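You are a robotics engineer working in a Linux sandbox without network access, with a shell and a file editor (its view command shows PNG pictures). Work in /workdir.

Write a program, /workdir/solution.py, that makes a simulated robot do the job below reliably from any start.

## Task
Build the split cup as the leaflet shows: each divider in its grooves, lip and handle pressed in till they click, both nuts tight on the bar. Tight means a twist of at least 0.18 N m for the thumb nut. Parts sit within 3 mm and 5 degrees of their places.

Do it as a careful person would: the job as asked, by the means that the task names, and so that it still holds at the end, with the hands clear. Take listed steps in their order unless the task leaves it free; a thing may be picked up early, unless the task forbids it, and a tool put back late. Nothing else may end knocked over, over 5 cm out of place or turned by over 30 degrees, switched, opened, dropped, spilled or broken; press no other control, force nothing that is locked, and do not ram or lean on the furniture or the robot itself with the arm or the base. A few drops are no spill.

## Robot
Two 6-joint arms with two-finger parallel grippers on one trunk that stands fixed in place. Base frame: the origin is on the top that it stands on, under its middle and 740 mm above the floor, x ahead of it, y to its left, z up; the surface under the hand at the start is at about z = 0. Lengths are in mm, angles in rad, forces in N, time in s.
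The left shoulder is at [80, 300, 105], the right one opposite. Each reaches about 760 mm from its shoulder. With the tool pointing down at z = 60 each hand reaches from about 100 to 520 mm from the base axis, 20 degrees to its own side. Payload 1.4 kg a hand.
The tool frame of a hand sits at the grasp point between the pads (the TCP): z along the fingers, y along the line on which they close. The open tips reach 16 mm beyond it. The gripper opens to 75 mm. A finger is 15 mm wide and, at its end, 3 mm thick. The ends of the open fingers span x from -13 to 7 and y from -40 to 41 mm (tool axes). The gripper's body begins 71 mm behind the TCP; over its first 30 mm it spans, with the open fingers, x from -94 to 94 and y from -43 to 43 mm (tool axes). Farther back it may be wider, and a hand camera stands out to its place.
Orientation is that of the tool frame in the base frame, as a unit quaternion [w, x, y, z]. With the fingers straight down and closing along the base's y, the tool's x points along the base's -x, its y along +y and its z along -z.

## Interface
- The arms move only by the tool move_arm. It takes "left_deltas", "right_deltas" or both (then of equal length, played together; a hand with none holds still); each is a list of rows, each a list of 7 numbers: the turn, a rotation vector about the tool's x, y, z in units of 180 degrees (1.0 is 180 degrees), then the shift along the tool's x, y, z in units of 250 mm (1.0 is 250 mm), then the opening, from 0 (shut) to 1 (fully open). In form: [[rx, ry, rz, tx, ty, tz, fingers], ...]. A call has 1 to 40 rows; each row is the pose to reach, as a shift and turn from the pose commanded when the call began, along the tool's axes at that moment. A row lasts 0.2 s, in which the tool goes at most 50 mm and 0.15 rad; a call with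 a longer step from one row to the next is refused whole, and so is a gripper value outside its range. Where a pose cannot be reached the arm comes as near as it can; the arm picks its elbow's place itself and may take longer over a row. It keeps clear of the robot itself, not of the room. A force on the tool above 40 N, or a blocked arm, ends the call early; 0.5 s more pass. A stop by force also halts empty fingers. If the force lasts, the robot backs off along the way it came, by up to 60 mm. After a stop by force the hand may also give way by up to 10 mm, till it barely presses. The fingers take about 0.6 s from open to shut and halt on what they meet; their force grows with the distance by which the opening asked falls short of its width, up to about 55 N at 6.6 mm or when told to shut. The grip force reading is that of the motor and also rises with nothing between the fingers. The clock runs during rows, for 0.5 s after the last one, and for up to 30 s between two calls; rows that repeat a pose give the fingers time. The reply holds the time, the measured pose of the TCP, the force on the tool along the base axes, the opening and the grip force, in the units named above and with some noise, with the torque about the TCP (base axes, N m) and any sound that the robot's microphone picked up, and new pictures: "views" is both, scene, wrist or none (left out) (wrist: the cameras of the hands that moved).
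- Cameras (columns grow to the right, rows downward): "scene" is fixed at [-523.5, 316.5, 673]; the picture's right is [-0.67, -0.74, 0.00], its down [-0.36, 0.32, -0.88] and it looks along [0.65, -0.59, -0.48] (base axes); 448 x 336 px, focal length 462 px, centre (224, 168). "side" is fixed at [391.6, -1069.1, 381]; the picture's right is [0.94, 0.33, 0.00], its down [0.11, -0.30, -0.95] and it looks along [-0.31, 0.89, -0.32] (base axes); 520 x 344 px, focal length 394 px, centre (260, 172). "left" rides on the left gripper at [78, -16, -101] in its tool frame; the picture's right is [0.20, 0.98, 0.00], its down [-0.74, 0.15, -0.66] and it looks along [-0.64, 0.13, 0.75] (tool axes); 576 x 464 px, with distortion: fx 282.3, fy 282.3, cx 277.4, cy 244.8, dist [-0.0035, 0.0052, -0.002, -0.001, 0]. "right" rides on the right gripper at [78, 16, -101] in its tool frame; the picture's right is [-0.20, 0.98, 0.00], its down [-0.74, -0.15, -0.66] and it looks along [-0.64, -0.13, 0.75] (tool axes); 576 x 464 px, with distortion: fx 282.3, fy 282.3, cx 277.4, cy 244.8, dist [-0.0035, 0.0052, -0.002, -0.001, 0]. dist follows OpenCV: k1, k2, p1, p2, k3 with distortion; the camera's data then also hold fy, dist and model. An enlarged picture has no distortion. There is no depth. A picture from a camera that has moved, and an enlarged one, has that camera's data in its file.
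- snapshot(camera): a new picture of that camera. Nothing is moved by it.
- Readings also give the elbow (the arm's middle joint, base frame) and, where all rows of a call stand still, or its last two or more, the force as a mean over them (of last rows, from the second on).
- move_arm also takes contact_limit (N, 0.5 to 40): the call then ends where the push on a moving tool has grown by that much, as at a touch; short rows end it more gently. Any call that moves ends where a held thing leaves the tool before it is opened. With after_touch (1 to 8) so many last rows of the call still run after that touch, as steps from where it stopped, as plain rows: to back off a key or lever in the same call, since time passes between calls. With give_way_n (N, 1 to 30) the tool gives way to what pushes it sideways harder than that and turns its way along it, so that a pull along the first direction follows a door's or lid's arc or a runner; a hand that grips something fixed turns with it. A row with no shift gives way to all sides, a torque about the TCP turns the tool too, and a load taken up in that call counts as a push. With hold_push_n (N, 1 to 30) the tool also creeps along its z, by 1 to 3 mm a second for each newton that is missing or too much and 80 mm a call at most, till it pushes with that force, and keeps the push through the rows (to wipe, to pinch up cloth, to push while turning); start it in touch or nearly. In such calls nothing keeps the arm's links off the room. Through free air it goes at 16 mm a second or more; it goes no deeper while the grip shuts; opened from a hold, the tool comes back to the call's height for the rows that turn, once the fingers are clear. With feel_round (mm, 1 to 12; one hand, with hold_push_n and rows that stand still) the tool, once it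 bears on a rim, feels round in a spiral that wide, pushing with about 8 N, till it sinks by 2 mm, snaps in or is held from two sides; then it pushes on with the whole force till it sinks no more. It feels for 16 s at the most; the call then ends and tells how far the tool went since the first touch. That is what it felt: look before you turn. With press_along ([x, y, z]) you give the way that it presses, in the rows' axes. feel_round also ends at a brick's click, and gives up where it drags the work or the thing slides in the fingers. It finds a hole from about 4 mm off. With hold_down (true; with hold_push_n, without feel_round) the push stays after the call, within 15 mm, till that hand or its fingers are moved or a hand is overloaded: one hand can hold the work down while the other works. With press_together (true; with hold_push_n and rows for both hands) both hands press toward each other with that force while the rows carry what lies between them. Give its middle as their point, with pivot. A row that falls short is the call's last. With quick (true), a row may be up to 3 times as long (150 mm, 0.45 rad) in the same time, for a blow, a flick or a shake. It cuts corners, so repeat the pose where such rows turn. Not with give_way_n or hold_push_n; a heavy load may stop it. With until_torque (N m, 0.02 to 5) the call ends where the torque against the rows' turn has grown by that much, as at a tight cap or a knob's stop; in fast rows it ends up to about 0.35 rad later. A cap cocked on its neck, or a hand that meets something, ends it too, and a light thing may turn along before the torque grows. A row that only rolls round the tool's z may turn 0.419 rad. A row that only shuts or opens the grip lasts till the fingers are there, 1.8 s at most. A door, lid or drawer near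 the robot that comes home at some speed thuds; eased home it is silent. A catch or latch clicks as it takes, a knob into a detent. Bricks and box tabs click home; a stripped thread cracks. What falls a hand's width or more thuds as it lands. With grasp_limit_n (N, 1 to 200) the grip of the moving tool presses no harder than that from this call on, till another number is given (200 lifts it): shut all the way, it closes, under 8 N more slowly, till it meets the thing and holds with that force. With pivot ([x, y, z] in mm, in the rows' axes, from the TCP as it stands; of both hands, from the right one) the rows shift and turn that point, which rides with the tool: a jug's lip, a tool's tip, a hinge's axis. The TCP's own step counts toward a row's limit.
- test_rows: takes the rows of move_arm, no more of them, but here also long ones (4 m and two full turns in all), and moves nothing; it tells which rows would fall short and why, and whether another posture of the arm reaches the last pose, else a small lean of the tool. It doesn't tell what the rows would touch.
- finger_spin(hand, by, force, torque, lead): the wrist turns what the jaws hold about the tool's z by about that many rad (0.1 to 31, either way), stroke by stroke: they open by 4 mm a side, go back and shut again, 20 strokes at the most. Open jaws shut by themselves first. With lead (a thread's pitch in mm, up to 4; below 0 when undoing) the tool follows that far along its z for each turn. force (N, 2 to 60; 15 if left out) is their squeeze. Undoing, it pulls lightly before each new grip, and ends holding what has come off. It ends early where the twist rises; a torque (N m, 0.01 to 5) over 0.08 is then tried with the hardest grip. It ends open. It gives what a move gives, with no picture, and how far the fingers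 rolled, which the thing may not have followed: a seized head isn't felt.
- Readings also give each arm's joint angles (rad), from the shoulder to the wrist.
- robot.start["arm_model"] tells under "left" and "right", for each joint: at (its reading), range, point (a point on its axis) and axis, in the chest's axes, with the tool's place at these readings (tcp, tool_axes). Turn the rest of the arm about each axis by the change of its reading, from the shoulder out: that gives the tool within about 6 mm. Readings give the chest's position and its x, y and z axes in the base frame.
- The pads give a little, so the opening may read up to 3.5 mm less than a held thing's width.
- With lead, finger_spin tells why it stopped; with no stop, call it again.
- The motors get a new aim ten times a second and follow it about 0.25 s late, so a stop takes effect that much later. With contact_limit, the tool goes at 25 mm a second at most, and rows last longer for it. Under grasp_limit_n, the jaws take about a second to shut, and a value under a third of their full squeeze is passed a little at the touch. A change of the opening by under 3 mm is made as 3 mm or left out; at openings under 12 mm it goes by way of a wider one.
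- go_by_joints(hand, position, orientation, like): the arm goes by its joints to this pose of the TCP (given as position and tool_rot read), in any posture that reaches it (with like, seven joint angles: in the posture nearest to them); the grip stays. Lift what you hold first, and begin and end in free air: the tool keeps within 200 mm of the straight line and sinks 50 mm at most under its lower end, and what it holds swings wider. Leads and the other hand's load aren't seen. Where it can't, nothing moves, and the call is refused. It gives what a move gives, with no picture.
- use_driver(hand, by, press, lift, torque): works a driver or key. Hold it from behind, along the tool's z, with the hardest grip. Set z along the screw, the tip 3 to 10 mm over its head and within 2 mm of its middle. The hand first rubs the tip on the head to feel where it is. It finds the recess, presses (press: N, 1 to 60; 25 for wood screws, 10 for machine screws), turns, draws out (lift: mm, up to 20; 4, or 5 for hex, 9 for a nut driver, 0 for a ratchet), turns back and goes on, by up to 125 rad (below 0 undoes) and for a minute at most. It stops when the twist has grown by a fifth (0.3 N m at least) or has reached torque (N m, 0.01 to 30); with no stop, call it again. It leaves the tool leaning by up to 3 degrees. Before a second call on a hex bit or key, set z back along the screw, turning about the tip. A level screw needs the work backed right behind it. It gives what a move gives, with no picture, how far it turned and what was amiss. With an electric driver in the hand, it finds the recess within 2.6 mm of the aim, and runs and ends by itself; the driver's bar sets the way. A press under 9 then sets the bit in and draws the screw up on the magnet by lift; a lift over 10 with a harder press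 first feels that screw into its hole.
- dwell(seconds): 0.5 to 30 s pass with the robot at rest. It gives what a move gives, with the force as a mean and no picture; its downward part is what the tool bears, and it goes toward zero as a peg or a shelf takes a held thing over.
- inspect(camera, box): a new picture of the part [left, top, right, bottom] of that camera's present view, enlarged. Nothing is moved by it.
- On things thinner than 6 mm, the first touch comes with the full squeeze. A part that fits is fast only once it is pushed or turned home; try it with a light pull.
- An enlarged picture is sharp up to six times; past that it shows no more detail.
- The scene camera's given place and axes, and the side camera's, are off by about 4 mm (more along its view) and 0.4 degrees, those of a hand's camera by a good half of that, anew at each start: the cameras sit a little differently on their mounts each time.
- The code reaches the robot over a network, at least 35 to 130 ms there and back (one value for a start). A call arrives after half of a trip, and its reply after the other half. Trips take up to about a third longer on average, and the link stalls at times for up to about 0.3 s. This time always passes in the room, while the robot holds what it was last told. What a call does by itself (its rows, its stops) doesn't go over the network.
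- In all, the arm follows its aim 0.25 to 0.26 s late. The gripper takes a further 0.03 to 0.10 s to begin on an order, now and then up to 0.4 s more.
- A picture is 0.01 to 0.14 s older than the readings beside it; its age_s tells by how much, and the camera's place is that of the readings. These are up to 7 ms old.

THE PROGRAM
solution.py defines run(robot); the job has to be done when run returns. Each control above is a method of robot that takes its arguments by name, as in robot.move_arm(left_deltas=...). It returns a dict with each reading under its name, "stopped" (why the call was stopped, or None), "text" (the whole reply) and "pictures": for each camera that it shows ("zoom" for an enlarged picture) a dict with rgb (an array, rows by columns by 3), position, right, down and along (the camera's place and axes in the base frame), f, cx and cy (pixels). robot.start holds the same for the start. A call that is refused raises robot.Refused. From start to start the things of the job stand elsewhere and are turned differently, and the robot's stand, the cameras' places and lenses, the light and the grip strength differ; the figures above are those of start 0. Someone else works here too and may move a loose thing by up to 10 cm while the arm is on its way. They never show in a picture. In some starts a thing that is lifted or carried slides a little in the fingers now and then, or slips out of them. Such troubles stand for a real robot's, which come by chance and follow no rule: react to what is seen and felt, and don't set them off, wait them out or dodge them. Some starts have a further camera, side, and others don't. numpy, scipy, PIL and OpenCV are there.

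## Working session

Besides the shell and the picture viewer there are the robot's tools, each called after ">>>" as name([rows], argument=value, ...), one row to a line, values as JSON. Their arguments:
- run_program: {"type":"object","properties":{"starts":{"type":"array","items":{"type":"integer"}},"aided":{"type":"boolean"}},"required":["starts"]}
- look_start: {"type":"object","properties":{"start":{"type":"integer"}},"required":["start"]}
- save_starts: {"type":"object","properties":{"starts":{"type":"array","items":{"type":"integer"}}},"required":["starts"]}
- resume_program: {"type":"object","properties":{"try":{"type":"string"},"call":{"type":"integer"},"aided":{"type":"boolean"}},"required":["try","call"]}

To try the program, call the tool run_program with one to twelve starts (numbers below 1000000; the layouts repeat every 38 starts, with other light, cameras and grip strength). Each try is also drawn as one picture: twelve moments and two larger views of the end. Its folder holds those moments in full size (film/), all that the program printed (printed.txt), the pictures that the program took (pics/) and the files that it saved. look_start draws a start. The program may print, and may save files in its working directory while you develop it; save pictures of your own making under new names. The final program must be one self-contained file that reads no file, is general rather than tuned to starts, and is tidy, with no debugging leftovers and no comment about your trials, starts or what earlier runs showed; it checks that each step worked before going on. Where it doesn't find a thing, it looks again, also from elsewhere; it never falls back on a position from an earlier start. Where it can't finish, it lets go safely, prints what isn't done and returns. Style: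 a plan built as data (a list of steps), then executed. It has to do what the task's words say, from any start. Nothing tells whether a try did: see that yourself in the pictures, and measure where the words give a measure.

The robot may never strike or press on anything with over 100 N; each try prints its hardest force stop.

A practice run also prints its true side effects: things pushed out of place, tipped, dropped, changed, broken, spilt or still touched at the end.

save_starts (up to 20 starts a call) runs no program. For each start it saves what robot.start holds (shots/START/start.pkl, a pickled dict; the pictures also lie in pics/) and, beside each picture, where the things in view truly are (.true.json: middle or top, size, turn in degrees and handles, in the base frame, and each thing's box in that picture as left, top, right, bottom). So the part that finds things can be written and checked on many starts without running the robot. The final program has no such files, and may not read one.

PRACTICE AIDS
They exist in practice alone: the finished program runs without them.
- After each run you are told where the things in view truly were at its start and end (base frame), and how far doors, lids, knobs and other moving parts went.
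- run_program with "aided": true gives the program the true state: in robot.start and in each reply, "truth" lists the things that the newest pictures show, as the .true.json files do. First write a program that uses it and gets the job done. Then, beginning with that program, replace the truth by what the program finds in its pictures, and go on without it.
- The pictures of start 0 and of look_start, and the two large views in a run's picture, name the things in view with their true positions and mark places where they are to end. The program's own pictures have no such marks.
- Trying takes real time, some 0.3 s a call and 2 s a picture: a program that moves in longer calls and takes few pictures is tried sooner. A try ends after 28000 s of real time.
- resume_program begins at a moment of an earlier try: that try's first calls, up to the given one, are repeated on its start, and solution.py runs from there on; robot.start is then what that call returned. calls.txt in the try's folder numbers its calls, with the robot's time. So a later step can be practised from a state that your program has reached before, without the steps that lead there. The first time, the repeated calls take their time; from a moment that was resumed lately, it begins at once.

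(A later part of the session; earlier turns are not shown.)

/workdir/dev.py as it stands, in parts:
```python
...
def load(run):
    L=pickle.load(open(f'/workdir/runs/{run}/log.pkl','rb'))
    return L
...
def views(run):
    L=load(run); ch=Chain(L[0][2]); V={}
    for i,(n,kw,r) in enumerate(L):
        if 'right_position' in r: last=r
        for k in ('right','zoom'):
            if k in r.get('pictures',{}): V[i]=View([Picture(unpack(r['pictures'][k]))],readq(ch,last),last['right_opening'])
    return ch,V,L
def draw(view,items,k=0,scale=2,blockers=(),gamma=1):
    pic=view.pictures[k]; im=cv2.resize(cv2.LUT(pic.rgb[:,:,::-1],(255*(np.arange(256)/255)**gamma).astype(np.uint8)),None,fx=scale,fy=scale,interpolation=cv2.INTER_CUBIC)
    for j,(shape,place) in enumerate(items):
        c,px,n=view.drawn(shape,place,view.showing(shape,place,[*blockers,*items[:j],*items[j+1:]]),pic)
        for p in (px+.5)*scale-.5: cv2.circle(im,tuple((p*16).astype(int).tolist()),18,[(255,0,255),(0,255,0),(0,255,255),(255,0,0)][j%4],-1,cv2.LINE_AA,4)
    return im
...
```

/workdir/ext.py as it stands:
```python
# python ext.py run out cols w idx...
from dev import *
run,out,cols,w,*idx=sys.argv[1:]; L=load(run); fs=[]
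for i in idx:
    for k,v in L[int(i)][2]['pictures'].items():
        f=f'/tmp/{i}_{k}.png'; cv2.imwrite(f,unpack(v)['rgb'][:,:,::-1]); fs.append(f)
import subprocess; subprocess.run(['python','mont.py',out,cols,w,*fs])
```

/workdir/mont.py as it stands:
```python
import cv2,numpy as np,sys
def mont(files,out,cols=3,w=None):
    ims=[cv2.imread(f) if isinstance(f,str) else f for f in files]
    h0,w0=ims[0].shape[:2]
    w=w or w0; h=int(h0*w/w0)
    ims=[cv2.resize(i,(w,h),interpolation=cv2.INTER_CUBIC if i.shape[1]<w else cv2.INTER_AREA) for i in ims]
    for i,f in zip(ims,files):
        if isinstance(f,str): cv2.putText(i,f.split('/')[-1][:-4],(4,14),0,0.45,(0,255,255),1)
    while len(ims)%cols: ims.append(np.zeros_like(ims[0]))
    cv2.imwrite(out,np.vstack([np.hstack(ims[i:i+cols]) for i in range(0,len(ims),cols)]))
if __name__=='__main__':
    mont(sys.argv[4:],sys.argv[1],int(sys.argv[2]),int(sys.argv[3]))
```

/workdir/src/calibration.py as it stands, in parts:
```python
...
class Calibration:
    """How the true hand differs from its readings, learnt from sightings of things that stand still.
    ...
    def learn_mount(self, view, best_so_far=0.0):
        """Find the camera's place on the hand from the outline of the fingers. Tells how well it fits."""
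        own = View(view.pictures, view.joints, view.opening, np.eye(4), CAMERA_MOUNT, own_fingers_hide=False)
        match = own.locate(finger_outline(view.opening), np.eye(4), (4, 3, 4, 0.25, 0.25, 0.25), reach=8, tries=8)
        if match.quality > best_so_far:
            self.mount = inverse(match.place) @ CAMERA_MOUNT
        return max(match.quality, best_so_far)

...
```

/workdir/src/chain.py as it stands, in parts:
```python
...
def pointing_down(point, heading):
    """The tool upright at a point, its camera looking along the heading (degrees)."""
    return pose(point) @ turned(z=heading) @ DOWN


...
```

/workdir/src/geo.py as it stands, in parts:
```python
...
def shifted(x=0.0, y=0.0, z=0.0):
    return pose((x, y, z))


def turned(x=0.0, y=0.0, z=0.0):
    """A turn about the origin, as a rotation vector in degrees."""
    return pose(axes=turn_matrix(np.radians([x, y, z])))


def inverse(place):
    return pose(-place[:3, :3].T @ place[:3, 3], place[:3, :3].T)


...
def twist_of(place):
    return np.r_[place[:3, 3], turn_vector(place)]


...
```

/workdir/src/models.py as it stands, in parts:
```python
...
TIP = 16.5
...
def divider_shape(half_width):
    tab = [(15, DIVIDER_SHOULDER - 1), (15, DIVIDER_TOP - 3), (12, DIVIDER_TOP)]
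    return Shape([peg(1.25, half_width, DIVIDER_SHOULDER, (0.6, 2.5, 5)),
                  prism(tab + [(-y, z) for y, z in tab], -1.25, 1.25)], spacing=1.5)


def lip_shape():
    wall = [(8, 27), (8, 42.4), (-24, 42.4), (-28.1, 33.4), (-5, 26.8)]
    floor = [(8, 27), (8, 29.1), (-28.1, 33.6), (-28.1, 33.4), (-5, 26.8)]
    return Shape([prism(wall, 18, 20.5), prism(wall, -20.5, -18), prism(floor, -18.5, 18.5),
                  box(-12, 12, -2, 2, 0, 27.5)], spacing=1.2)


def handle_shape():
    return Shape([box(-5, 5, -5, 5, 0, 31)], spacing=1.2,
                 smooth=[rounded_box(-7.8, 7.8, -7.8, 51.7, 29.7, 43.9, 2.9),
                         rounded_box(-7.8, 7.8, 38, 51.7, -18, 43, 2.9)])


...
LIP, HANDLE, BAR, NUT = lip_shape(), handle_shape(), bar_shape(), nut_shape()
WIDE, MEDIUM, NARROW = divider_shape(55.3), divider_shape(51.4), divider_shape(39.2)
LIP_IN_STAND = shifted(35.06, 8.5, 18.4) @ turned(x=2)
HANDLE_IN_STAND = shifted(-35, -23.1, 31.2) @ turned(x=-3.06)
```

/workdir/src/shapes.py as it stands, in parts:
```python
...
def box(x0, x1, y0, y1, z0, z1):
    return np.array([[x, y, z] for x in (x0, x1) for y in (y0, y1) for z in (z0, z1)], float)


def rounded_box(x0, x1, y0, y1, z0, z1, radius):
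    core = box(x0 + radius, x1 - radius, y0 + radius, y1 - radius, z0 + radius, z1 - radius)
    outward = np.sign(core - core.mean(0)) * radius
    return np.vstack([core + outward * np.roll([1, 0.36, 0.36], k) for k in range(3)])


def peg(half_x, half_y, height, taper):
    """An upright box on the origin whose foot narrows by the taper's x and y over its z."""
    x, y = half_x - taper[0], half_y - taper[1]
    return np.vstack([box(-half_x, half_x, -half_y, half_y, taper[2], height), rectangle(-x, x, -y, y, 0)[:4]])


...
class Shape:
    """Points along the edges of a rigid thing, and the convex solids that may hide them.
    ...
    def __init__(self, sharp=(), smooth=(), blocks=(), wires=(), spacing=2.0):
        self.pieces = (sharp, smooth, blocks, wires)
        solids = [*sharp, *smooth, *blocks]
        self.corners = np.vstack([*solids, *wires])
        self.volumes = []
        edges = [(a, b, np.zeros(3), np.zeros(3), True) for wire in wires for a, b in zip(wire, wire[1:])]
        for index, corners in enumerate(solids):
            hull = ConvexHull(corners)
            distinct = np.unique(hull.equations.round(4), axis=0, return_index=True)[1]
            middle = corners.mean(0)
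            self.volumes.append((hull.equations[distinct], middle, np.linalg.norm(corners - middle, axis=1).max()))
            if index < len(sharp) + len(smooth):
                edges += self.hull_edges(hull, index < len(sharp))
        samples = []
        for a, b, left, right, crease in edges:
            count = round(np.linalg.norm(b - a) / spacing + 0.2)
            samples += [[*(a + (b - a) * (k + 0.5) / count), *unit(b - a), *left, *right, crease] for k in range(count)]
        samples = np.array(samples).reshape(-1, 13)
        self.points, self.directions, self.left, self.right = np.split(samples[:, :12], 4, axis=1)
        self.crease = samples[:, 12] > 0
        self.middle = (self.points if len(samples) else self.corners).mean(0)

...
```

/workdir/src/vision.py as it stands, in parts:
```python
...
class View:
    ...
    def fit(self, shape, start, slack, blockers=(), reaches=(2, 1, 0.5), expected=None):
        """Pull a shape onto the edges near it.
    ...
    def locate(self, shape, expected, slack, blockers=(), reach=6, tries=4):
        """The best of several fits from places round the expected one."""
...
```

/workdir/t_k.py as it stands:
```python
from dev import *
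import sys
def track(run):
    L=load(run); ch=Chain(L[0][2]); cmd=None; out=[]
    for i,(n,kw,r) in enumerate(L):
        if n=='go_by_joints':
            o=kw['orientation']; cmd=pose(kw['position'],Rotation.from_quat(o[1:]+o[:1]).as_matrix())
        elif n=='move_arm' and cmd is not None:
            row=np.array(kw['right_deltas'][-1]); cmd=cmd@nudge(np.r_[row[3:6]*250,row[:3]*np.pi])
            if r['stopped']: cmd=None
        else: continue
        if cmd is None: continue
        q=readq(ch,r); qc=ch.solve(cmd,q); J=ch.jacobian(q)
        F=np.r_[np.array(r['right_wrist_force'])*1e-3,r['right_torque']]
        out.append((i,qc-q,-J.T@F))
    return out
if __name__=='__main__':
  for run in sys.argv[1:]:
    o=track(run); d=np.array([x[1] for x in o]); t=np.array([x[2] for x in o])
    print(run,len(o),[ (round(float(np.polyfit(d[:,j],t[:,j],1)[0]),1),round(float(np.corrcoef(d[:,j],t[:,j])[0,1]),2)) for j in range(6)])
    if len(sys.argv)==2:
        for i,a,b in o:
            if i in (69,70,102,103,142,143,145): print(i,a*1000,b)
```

View /workdir/pics/a.png

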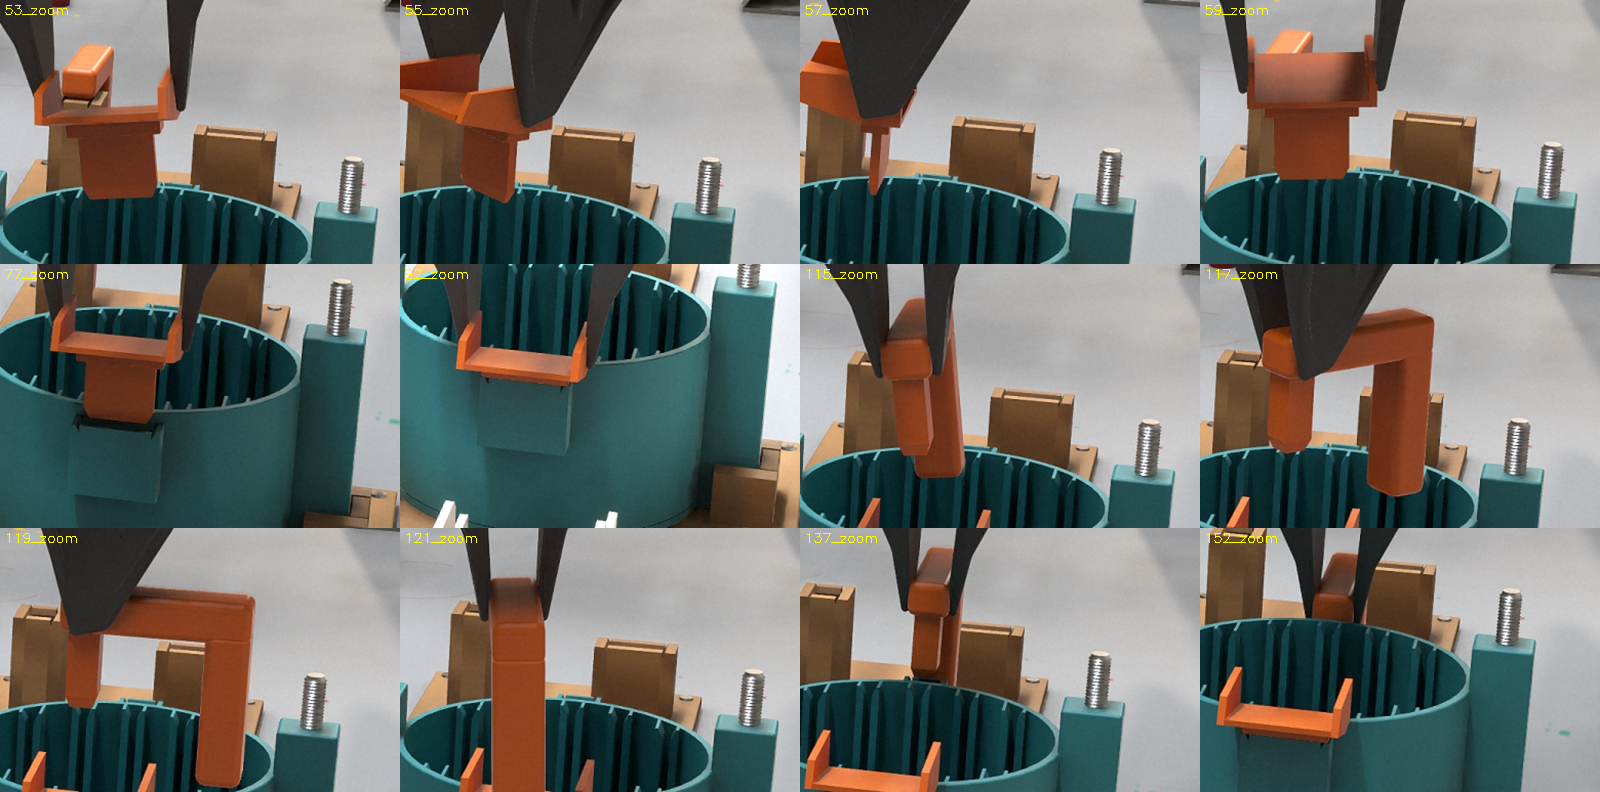

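```bash
cd /workdir && cat > t.py <<'E'
from dev import *
from t_k import track
L=load('011_start0')
for i,a,b in track('011_start0'):
    if 80<i<101 or 140<i<157: print(i,a*1000,b)
for i in (83,91,92,98,136,143,151,152,158):
    print(i,[(t['name'],t['centre'],t['tilt'],t['foot_top_z']) for t in L[i][2].get('truth',[]) if t['name'] in('pouring lip','cup handle','split cup')])
print(L[154][2]['text'][-300:]); print(L[153][2]['text'][-300:])
print(L[158][2]['truth'])
E
python t.py
```

```text
81 [ -1.36   2.19  14.89 -14.46  -3.96  -1.52] [-0.    0.62  1.28  0.46 -0.01  0.08]
84 [-2.42 14.66 25.74 -6.84  0.07 -3.12] [ 0.27  1.71  2.32  0.33 -0.21  0.12]
85 [ 1.55 29.62 41.69 -7.74  1.79 -1.85] [ 0.1   2.8   3.73  0.73 -0.02  0.17]
86 [ 1.7  46.44 51.85 -1.04  3.4  -2.1 ] [-0.18  3.4   3.79 -0.12  0.15  0.16]
87 [-0.08 59.3  65.19 -1.79  8.85  0.01] [ 0.23  5.    6.36  0.86 -0.13  0.41]
88 [ 5.01 64.78 81.5  -4.12  7.55  0.98] [-0.42  5.61  6.93  0.63  0.58  0.2 ]
89 [-0.02 77.04 99.22 -3.91 11.33  1.9 ] [-0.32  6.61  6.15 -0.88  0.53  0.02]
93 [ 2.39 -0.75  5.31 -5.71  1.06  0.89] [ 0.06 -0.18 -0.88 -0.75  0.03 -0.06]
94 [ 2.74 -0.37  4.94 -5.83  1.03  1.26] [-0.03  0.1   0.25  0.06  0.04  0.  ]
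95 [-2.84 -7.87 -2.97  7.39 -1.18 -2.7 ] [0.06 0.19 1.46 1.09 0.1  0.14]
96 [-0.62 -5.75 -2.98  6.56  2.64 -0.53] [-0.09  0.04 -0.32 -0.33  0.07 -0.11]
99 [ 4.82  5.13 -5.98 -1.16 13.11  6.67] [ 0.07 -0.62 -0.99 -0.56 -0.03 -0.01]
100 [ 2.98 -9.62  3.55 -1.46 11.41  5.6 ] [ 0.26  0.4   0.18 -0.2  -0.12  0.14]
141 [ 2.85 12.42 -0.74  1.39 -2.1  -0.47] [-0.66 -0.1  -1.93 -1.54  0.27 -0.31]
144 [ 0.62 20.46 18.38  3.17 -0.76  2.38] [-0.    1.56  0.98 -0.34  0.05 -0.13]
145 [-2.47 38.09 34.27  8.07 -2.22 -2.45] [ 0.24  3.06  2.31 -0.36 -0.17 -0.01]
146 [-2.3  53.51 48.94 14.74 -1.29 -1.06] [ 0.05  4.06  3.76  0.14 -0.05  0.13]
147 [ 0.53 62.79 72.69 12.05 -0.05 -1.79] [-0.28  5.01  3.63 -0.56 -0.12  0.08]
148 [-2.56 79.5  81.91 17.97 -2.48 -1.56] [-0.04  6.93  6.81  0.55 -0.04  0.21]
149 [-2.69 98.55 90.55 27.72 -3.69 -1.95] [-0.26  7.83  7.91  0.76  0.16  0.23]
153 [-0.14  0.34  1.67  0.31  3.87 -0.73] [ 0.24 -0.47 -1.45 -0.87 -0.17 -0.05]
154 [ 0.66 -0.55  2.27  0.39  3.88  0.1 ] [-0.23 -0.26 -0.55 -0.28  0.08 -0.04]
155 [ -0.76   9.57 -11.32   6.44   3.23   0.85] [ 0.02 -0.22 -1.03 -0.71 -0.06 -0.09]
156 [ -1.65   8.27 -10.02   4.68   2.79   0.2 ] [ 0.03 -0.44 -0.83 -0.38 -0.04 -0.06]
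83 [('cup handle', [231.0, 50.0, 42.0], 3, [10.0, 75.0]), ('pouring lip', [295.0, -273.0, 72.0], 0, [51.0, 93.0]), ('split cup', [295.0, -196.0, 59.0], 0, [6.0, 113.0])]
91 [('cup handle', [231.0, 50.0, 42.0], 3, [10.0, 75.0]), ('pouring lip', [295.0, -274.0, 71.0], 0, [50.0, 92.0]), ('split cup', [295.0, -196.0, 59.0], 0, [6.0, 113.0])]
92 [('cup handle', [231.0, 50.0, 42.0], 3, [10.0, 75.0]), ('pouring lip', [295.0, -274.0, 71.0], 0, [50.0, 92.0]), ('split cup', [295.0, -196.0, 59.0], 0, [6.0, 113.0])]
98 [('cup handle', [231.0, 50.0, 42.0], 3, [10.0, 75.0]), ('pouring lip', [295.0, -273.0, 71.0], 0, [50.0, 92.0]), ('split cup', [295.0, -196.0, 59.0], 0, [6.0, 113.0])]
136 [('cup handle', [296.0, -112.0, 86.0], 1, [54.0, 117.0]), ('pouring lip', [295.0, -273.0, 71.0], 0, [50.0, 92.0]), ('split cup', [295.0, -196.0, 59.0], 0, [6.0, 113.0])]
143 [('cup handle', [295.0, -111.0, 57.0], 1, [25.0, 88.0]), ('pouring lip', [295.0, -274.0, 71.0], 0, [50.0, 92.0]), ('split cup', [295.0, -196.0, 59.0], 0, [6.0, 113.0])]
151 [('cup handle', [295.0, -110.0, 55.0], 1, [24.0, 87.0]), ('pouring lip', [295.0, -273.0, 72.0], 0, [51.0, 93.0]), ('split cup', [295.0, -196.0, 60.0], 0, [6.0, 113.0])]
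152 [('cup handle', [295.0, -110.0, 55.0], 1, [24.0, 87.0]), ('pouring lip', [295.0, -273.0, 72.0], 0, [51.0, 93.0]), ('split cup', [295.0, -196.0, 60.0], 0, [6.0, 113.0])]
158 [('cup handle', [295.0, -111.0, 55.0], 0, [24.0, 86.0]), ('pouring lip', [295.0, -274.0, 71.0], 0, [50.0, 92.0]), ('split cup', [295.0, -196.0, 59.0], 0, [6.0, 113.0])]
ight_grip_force: 0.1
right_joint angles: [0.539, 0.113, 0.0, 1.836, 1.175, 1.304, -0.96]
right_elbow: [102.9, -274.1, 367.0]
right joints allow a turn about the tool's z of: [3.142, -1.047]
chest position: [-0.1, 0.1, 105.0]
chest axes: [[1.0, 0.0, 0.0], [0.0, 1.0, 0.0], [0.0, 0.0, 1.0]]
heard: snap
ing: 14.8
right_grip_force: 54.9
right_joint angles: [0.539, 0.113, 0.0, 1.834, 1.176, 1.304, -0.96]
right_elbow: [102.9, -274.1, 367.0]
right joints allow a turn about the tool's z of: [3.142, -1.047]
chest position: [-0.1, 0.1, 105.0]
chest axes: [[1.0, 0.0, 0.0], [0.0, 1.0, 0.0], [0.0, 0.0, 1.0]]
[{'name': 'narrow divider', 'centre': [254.0, -425.0, 47.0], 'size': [78.0, 2.0, 82.0], 'yaw': -90.0, 'tilt': 1, 'foot_top_z': [6.0, 88.0]}, {'name': 'medium divider', 'centre': [374.0, -425.0, 47.0], 'size': [103.0, 2.0, 82.0], 'yaw': -90.0, 'tilt': 1, 'foot_top_z': [6.0, 88.0]}, {'name': 'wide divider', 'centre': [336.0, -425.0, 47.0], 'size': [111.0, 2.0, 82.0], 'yaw': -90.0, 'tilt': 1, 'foot_top_z': [6.0, 88.0]}, {'name': 'medium divider', 'centre': [216.0, -425.0, 47.0], 'size': [103.0, 2.0, 82.0], 'yaw': -90.0, 'tilt': 1, 'foot_top_z': [6.0, 88.0]}, {'name': 'narrow divider', 'centre': [294.0, -425.0, 47.0], 'size': [78.0, 2.0, 82.0], 'yaw': -90.0, 'tilt': 1, 'foot_top_z': [6.0, 88.0]}, {'name': 'clamp bar', 'centre': [220.0, -52.0, 6.0], 'size': [22.0, 166.0, 12.0], 'yaw': -98.0, 'tilt': 0, 'foot_top_z': [0.0, 12.0]}, {'name': 'thumb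 nut', 'centre': [132.0, -516.0, 8.0], 'size': [30.0, 30.0, 15.0], 'yaw': -109.0, 'tilt': 0, 'foot_top_z': [0.0, 15.0]}, {'name': 'thumb nut', 'centre': [386.0, -560.0, 8.0], 'size': [30.0, 30.0, 15.0], 'yaw': -121.0, 'tilt': 0, 'foot_top_z': [0.0, 15.0]}, {'name': 'cup handle', 'centre': [295.0, -111.0, 55.0], 'size': [60.0, 16.0, 62.0], 'yaw': -90.0, 'tilt': 0, 'foot_top_z': [24.0, 86.0]}, {'name': 'pouring lip', 'centre': [295.0, -274.0, 71.0], 'size': [36.0, 41.0, 42.0], 'yaw': -90.0, 'tilt': 0, 'foot_top_z': [50.0, 92.0]}, {'name': 'split cup', 'centre': [295.0, -196.0, 59.0], 'size': [145.0, 158.0, 107.0], 'yaw': -90.0, 'tilt': 0, 'foot_top_z': [6.0, 113.0]}, {'name': 'leaflet', 'centre': [549.0, -196.0, 133.0], 'size': [420.0, 193.0, 265.0], 'yaw': -79.0, 'tilt': 0, 'foot_top_z': [0.0, 265.0]}, {'name': 'flat stick', 'centre': [235.0, 505.0, 109.0], 'size': [200.0, 25.0, 2.0], 'yaw': 180.0, 'tilt': 76, 'foot_top_z': [12.0, 206.0]}, {'name': 'drip glass', 'centre': [218.0, 505.0, 50.0], 'size': [48.0, 48.0, 100.0], 'yaw': -90.0, 'tilt': 0, 'foot_top_z': [0.0, 100.0]}, {'name': 'spout cap', 'centre': [153.0, 435.0, 11.0], 'size': [17.0, 17.0, 21.0], 'yaw': -90.0, 'tilt': 0, 'foot_top_z': [0.0, 21.0]}, {'name': 'spout', 'centre': [78.0, 450.0, 26.0], 'size': [41.0, 41.0, 51.0], 'yaw': -90.0, 'tilt': 0, 'foot_top_z': [0.0, 51.0]}]
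```

```bash
cd /workdir && python ext.py 011_start0 pics/a.png 4 400 65 66 75 76 130 131 135 136 97 98 157 158
```

```text
(no output)
```

View /workdir/pics/a.png

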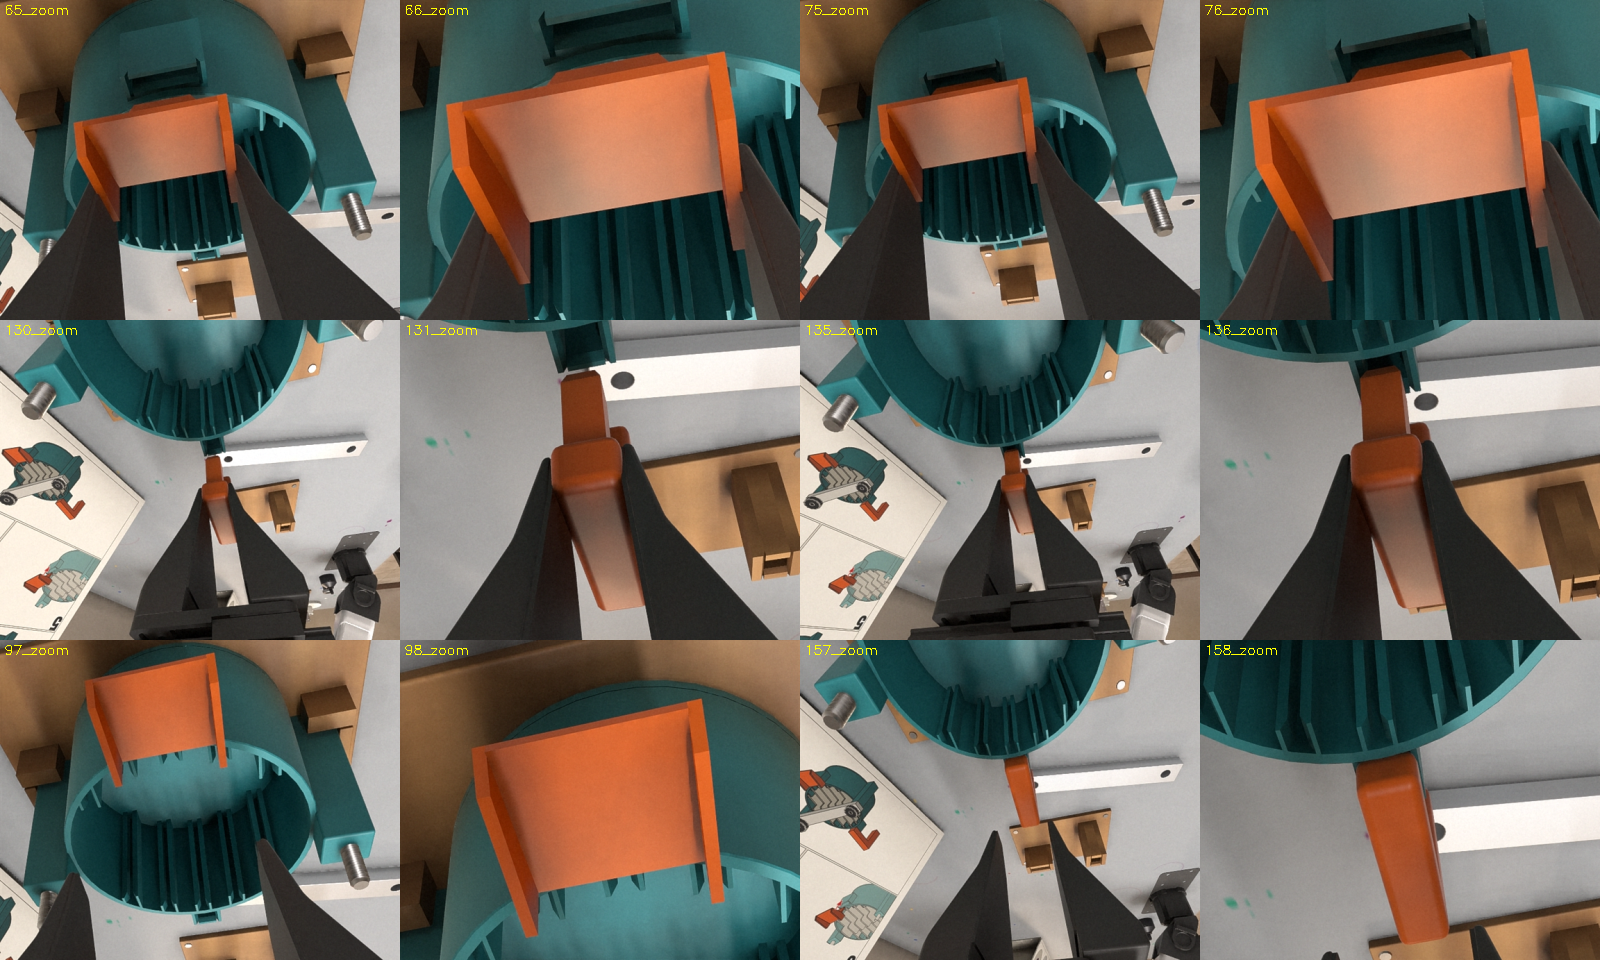

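```bash
cd /workdir && cat > t.py <<'E'
from dev import *
import itertools
def prep(run):
    ch,V,L=views(run); cal=Calibration(ch); cal.learn_mount(V[sorted(V)[1]])
    for v in V.values(): v.hand=np.eye(4); v.camera=cal.mount
    return V
V=prep('011_start0')
g=inverse(shifted(0,1,31.5)@turned(x=15)@pointing_down((0,0,TIP),90)); R=[]
for hx,hy,t,tz in itertools.product((5.5,5.75,6),(5,5.5,6),(1.5,2,2.5),(4,5)):
    sh=Shape([peg(hx,hy,31,(t,t,tz))],spacing=1.2,smooth=HANDLE.pieces[1])
    ms=[V[i].locate(sh,g,(.4,2,2,2,.4,.4),reach=3,tries=2) for i in (131,136)]
    R.append((np.mean([m.quality for m in ms]),hx,hy,t,tz,sh,ms[0].place))
R.sort(key=lambda r:-r[0])
for r in R[:6]: print(np.array(r[:5]),twist_of(inverse(g)@r[6])*[1,1,1,57,57,57])
cv2.imwrite('/tmp/a.png',draw(V[131],[R[0][5:]],scale=1))
g=inverse(shifted(0,-1,31)@turned(x=15)@pointing_down((0,0,TIP),90)); R=[]
for hx,hy,t,ty,tz in itertools.product((11.5,12,12.5),(2,),(1.5,2,2.5),(.8,1.2),(4,5)):
    sh=Shape([*LIP.pieces[0][:3],peg(hx,hy,27.5,(t,ty,tz))],spacing=1.2)
    ms=[V[i].locate(sh,g,(.4,2,2,2,.4,.4),reach=3,tries=2) for i in (66,76)]
    R.append((np.mean([m.quality for m in ms]),hx,t,ty,tz,sh,ms[0].place))
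R.sort(key=lambda r:-r[0])
for r in R[:6]: print(np.array(r[:5]),twist_of(inverse(g)@r[6])*[1,1,1,57,57,57])
cv2.imwrite('/tmp/b.png',draw(V[66],[R[0][5:]],scale=1))
V=prep('009_start0'); g=inverse(pointing_down((0,7,73),-90)); R=[]
for tx,ty,tz in itertools.product((.4,.7),(1.5,2.5,3.5),(4,5,6)):
    shs=[Shape([peg(1.25,w,66,(tx,ty,tz)),WIDE.pieces[0][1]],spacing=1.5) for w in (55.3,51.4,39.2)]
    ms=[V[i].locate(sh,g,(.4,2,2,2,.4,.4),reach=3,tries=2) for i,sh in zip((56,88,125),shs)]
    R.append((np.mean([m.quality for m in ms]),tx,ty,tz,ms,shs[0],ms[0].place))
R.sort(key=lambda r:-r[0])
for r in R[:6]: print(np.array(r[:4]),[twist_of(inverse(g)@m.place)*[1,1,1,57,57,57] for m in r[4]])
cv2.imwrite('/tmp/c.png',draw(V[56],[R[0][5:]],scale=1))
E
python t.py; python mont.py pics/a.png 2 800 /tmp/a.png /tmp/b.png /tmp/c.png
```

```text
[0.74 5.5  5.   2.   4.  ] [-0.34  2.    0.02  0.85  0.1  -0.29]
[0.74 5.5  5.   2.5  4.  ] [-0.06  1.75  0.16  0.8  -0.13 -0.09]
[0.73 5.5  5.   2.   5.  ] [-0.32  1.99  0.03  0.84  0.06 -0.31]
[0.73 5.5  5.   2.5  5.  ] [ 0.07  1.77  0.15  0.8  -0.19  0.04]
[0.73 5.5  5.5  2.5  5.  ] [ 0.05  1.97  0.03  0.8  -0.15  0.01]
[0.73 5.5  5.   1.5  5.  ] [-0.41  1.76  0.16  0.82  0.14 -0.3 ]
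[ 0.97 12.5   2.5   1.2   5.  ] [ 0.12 -0.18  0.4  -0.43 -0.05 -0.01]
[ 0.97 11.5   1.5   1.2   4.  ] [ 0.11 -0.21  0.41 -0.45 -0.03 -0.01]
[ 0.97 12.    2.    1.2   4.  ] [ 0.13 -0.19  0.4  -0.44 -0.05 -0.02]
[ 0.97 12.    2.    1.2   5.  ] [ 0.11 -0.24  0.42 -0.48 -0.04 -0.02]
[ 0.97 12.    1.5   1.2   5.  ] [ 0.13 -0.19  0.4  -0.44 -0.06 -0.02]
[ 0.97 12.    2.5   1.2   4.  ] [ 0.12 -0.28  0.43 -0.51 -0.05 -0.02]
[0.94 0.7  1.5  6.  ] [array([ 0.58,  2.72, -3.27, -0.11,  0.22,  0.06]), array([ 0.17,  0.2 ,  0.1 ,  0.43, -0.11,  0.06]), array([ 0.12,  1.02,  1.46,  0.09, -0.09,  0.12])]
[0.94 0.4  2.5  6.  ] [array([ 0.54,  2.69, -3.27, -0.12,  0.25,  0.05]), array([ 0.07,  0.1 ,  0.11,  0.36, -0.04,  0.05]), array([ 0.03,  1.18,  1.43,  0.21, -0.04,  0.03])]
[0.94 0.4  3.5  6.  ] [array([ 0.54,  2.69, -3.28, -0.13,  0.24,  0.05]), array([ 0.07,  0.13,  0.12,  0.37, -0.05,  0.04]), array([ 0.03,  1.16,  1.43,  0.2 , -0.04,  0.04])]
[0.94 0.7  3.5  6.  ] [array([ 0.58,  2.72, -3.28, -0.11,  0.22,  0.06]), array([ 0.17,  0.2 ,  0.1 ,  0.42, -0.11,  0.06]), array([ 0.12,  1.21,  1.4 ,  0.25, -0.1 ,  0.08])]
[0.94 0.7  2.5  6.  ] [array([ 0.58,  2.72, -3.27, -0.11,  0.22,  0.06]), array([ 0.17,  0.2 ,  0.1 ,  0.43, -0.11,  0.06]), array([ 0.12,  1.21,  1.4 ,  0.25, -0.1 ,  0.08])]
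[0.93 0.4  3.5  5.  ] [array([ 0.5 ,  2.55, -3.21, -0.24,  0.29,  0.07]), array([ 0.07, -0.04,  0.16,  0.24, -0.04,  0.07]), array([ 0.02,  0.93,  1.47,  0.03, -0.03,  0.08])]
```

View /workdir/pics/a.png

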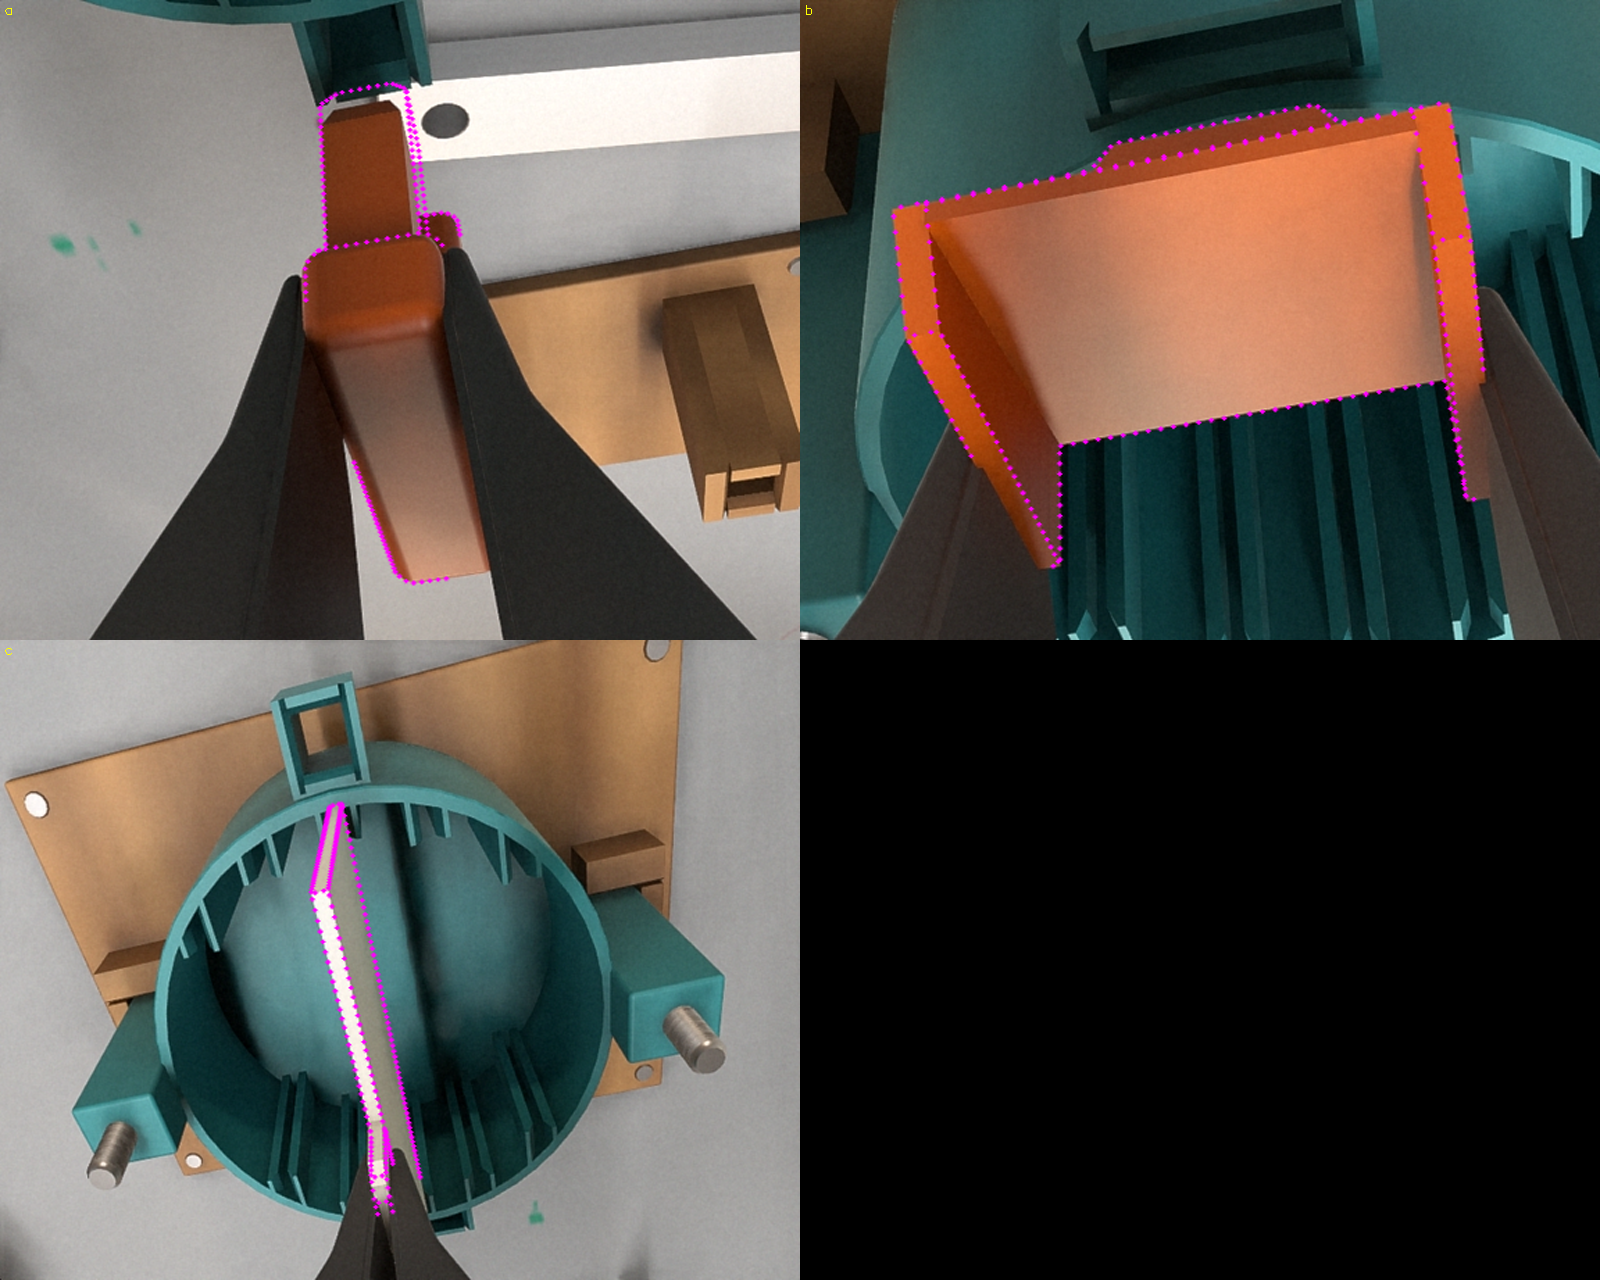

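```bash
cd /workdir && cat > t2.py <<'E'
from dev import *
import itertools
L=load('009_start0')
for i in (44,56,63,66,75,88,95,125,135):
    print(i,[(t['name'],t['centre'],t['tilt'],t['foot_top_z']) for t in L[i][2].get('truth',[]) if 'divider' in t['name'] and (t['centre'][2]>60 or 'wide' in t['name'])])
def prep(run):
    ch,V,L=views(run); cal=Calibration(ch); print(cal.learn_mount(V[sorted(V)[1]]))
    for v in V.values(): v.hand=np.eye(4); v.camera=cal.mount
    return V
V=prep('011_start0')
g=inverse(shifted(0,1,31.5)@turned(x=15)@pointing_down((0,0,TIP),90)); R=[]
for hx,hy,t,tz,z0 in itertools.product((5,),(4,5),(1.5,2),(4,5),(0,2,3,4,5)):
    sh=Shape([peg(hx,hy,31-z0,(t,t,tz))+[0,0,z0]],spacing=1.2,smooth=HANDLE.pieces[1])
    ms=[V[i].locate(sh,g,(.4,2,2,2,.4,.4),reach=3,tries=2) for i in (131,136)]
    R.append((np.mean([m.quality for m in ms]),hy,t,tz,z0,sh,ms[0].place))
R.sort(key=lambda r:-r[0])
for r in R[:8]: print(np.array(r[:5]),twist_of(inverse(g)@r[6])*[1,1,1,57,57,57])
E
python t2.py
```

```text
44 [('wide divider', [336.0, -425.0, 47.0], 1, [6.0, 88.0])]
56 [('wide divider', [295.0, -199.0, 112.0], 2, [71.0, 154.0])]
63 [('wide divider', [294.0, -200.0, 110.0], 1, [69.0, 151.0])]
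66 [('wide divider', [294.0, -201.0, 103.0], 1, [61.0, 144.0])]
75 [('wide divider', [295.0, -201.0, 51.0], 0, [10.0, 92.0])]
88 [('medium divider', [313.0, -199.0, 124.0], 2, [83.0, 165.0]), ('wide divider', [295.0, -201.0, 51.0], 0, [10.0, 92.0])]
95 [('medium divider', [313.0, -201.0, 119.0], 1, [77.0, 161.0]), ('wide divider', [295.0, -201.0, 51.0], 0, [10.0, 92.0])]
125 [('narrow divider', [256.0, -200.0, 123.0], 2, [82.0, 165.0]), ('wide divider', [295.0, -201.0, 51.0], 0, [10.0, 92.0])]
135 [('narrow divider', [256.0, -200.0, 119.0], 1, [77.0, 161.0]), ('wide divider', [295.0, -201.0, 51.0], 0, [10.0, 92.0])]
0.9629628257996197
[0.97 5.   1.5  4.   4.  ] [ 0.09  1.59  0.25  0.77 -0.19  0.09]
[0.95 5.   2.   5.   3.  ] [ 0.11  1.86  0.09  0.82 -0.16  0.11]
[0.95 5.   1.5  5.   3.  ] [ 0.12  1.89  0.06  0.81 -0.16  0.11]
[0.94 5.   1.5  5.   4.  ] [ 0.05  1.46  0.34  0.71 -0.15  0.09]
[0.94 5.   2.   4.   3.  ] [ 0.14  1.99  0.01  0.81 -0.17  0.12]
[0.93 4.   2.   4.   2.  ] [ 0.24  1.73  0.18  0.8  -0.23  0.26]
[0.93 4.   1.5  4.   3.  ] [ 0.14  0.93  0.71  0.44 -0.24  0.2 ]
[0.92 4.   1.5  4.   2.  ] [ 0.25  1.81  0.13  0.81 -0.23  0.26]
```

```bash
cd /workdir && python - <<'E'
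p='src/models.py'; t=open(p).read()
t=t.replace("(0.6, 2.5, 5)","(0.6, 3, 6)")
t=t.replace("box(-12, 12, -2, 2, 0, 27.5)]","peg(12, 2, 27.5, (2, 1.2, 4))]")
t=t.replace('''    return Shape([box(-5, 5, -5, 5, 0, 31)], spacing=1.2,
                 smooth=[rounded_box(-7.8, 7.8, -7.8, 51.7, 29.7, 43.9, 2.9),
                         rounded_box(-7.8, 7.8, 38, 51.7, -18, 43, 2.9)])''','''    return Shape([peg(5, 5, 27, (1.5, 1.5, 4))], spacing=1.2,
                 smooth=[rounded_box(-7.8, 7.8, -7.8, 51.7, 25.7, 39.9, 2.9),
                         rounded_box(-7.8, 7.8, 38, 51.7, -22, 39, 2.9)])''')
t=t.replace("shifted(-35, -23.1, 31.2)","shifted(-35, -22.9, 35.2)")
open(p,'w').write(t)
p='src/shapes.py'; t=open(p).read()
t=t.replace('''            count = round(np.linalg.norm(b - a) / spacing + 0.2)
''','''            count = max(round(np.linalg.norm(b - a) / spacing + 0.2), 4 if crease and left.any() else 0)
''')
open(p,'w').write(t)
E
cat >> dev.py <<'E'
def prep(run):
    ch,V,L=views(run); cal=Calibration(ch); cal.learn_mount(V[sorted(V)[1]])
    for v in V.values(): v.hand=np.eye(4); v.camera=cal.mount
    return V
def t6(a,b): return twist_of(inverse(a)@b)*[1,1,1,57.3,57.3,57.3]
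E
cat > t2.py <<'E'
from dev import *
V=prep('009_start0'); g=inverse(pointing_down((0,7,73),-90))
for s in (.3,.12):
  for i,sh in [(56,WIDE),(63,WIDE),(66,WIDE),(88,MEDIUM),(95,MEDIUM),(125,NARROW),(135,NARROW)]:
    t=time.time()
    ms=[V[i].fit(sh,g@shifted(0,y,z),(s,8,12,8,s,s),reaches=(4,2.5,1.5,1,.5,.3),expected=g) for z in (0,-7,-14,-21) for y in (-5,0,5)]
    ms.sort(key=lambda m:-m.quality)
    print(s,i,*[f'{m.quality:.2f} {t6(g,m.place)}' for m in (ms[0],ms[3])],round(time.time()-t,1))
E
python t2.py
```

```text
0.3 56 0.95 [ 0.21  2.03 -8.44  0.34  0.02  0.05] 0.93 [  0.05   1.71 -10.63   0.47  -0.08   0.03] 0.1
0.3 63 0.97 [ 0.25  2.02 -8.61  0.37 -0.    0.05] 0.95 [  0.12   1.84 -10.53   0.55  -0.08   0.03] 0.1
0.3 66 0.96 [ 0.22  2.07 -8.6   0.4  -0.01  0.02] 0.93 [  0.06   1.79 -10.53   0.51  -0.08   0.  ] 0.1
0.3 88 0.97 [ 0.27  0.47  1.42  0.37 -0.06  0.06] 0.95 [ 0.16  0.21  0.01  0.47 -0.12  0.06] 0.1
0.3 95 0.97 [ 0.25  0.52  1.87  0.29 -0.    0.04] 0.96 [ 0.13  0.18  0.11  0.44 -0.07  0.06] 0.1
0.3 125 0.97 [ 0.28  1.76  3.55 -0.01 -0.02  0.06] 0.95 [ 0.16  1.33  1.92  0.08 -0.07  0.08] 0.1
0.3 135 0.96 [ 0.28  1.76  3.51  0.03 -0.03  0.04] 0.94 [ 0.15  1.29  1.72  0.17 -0.09  0.06] 0.1
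0.12 56 0.95 [ 0.08  1.85 -9.86  0.46 -0.03  0.02] 0.93 [  0.04   1.73 -10.57   0.47  -0.06   0.03] 0.1
0.12 63 0.97 [  0.11   1.84 -10.24   0.52  -0.04   0.02] 0.95 [  0.09   1.82 -10.58   0.54  -0.06   0.02] 0.1
0.12 66 0.95 [ 0.1   1.89 -9.88  0.5  -0.04  0.01] 0.93 [  0.06   1.78 -10.51   0.5   -0.05   0.02] 0.1
0.12 88 0.96 [ 0.14  0.28  0.21  0.51 -0.09  0.03] 0.95 [ 0.12  0.23 -0.04  0.5  -0.09  0.03] 0.1
0.12 95 0.97 [ 0.1   0.27  0.47  0.43 -0.05 -0.01] 0.96 [ 0.08  0.2   0.12  0.43 -0.05  0.  ] 0.1
0.12 125 0.96 [ 0.1   1.38  1.78  0.24 -0.05  0.02] 0.94 [ 0.09  1.32  1.59  0.23 -0.06  0.02] 0.1
0.12 135 0.95 [ 0.11  1.36  1.79  0.27 -0.06  0.02] 0.94 [ 0.09  1.28  1.48  0.27 -0.07  0.03] 0.1
```

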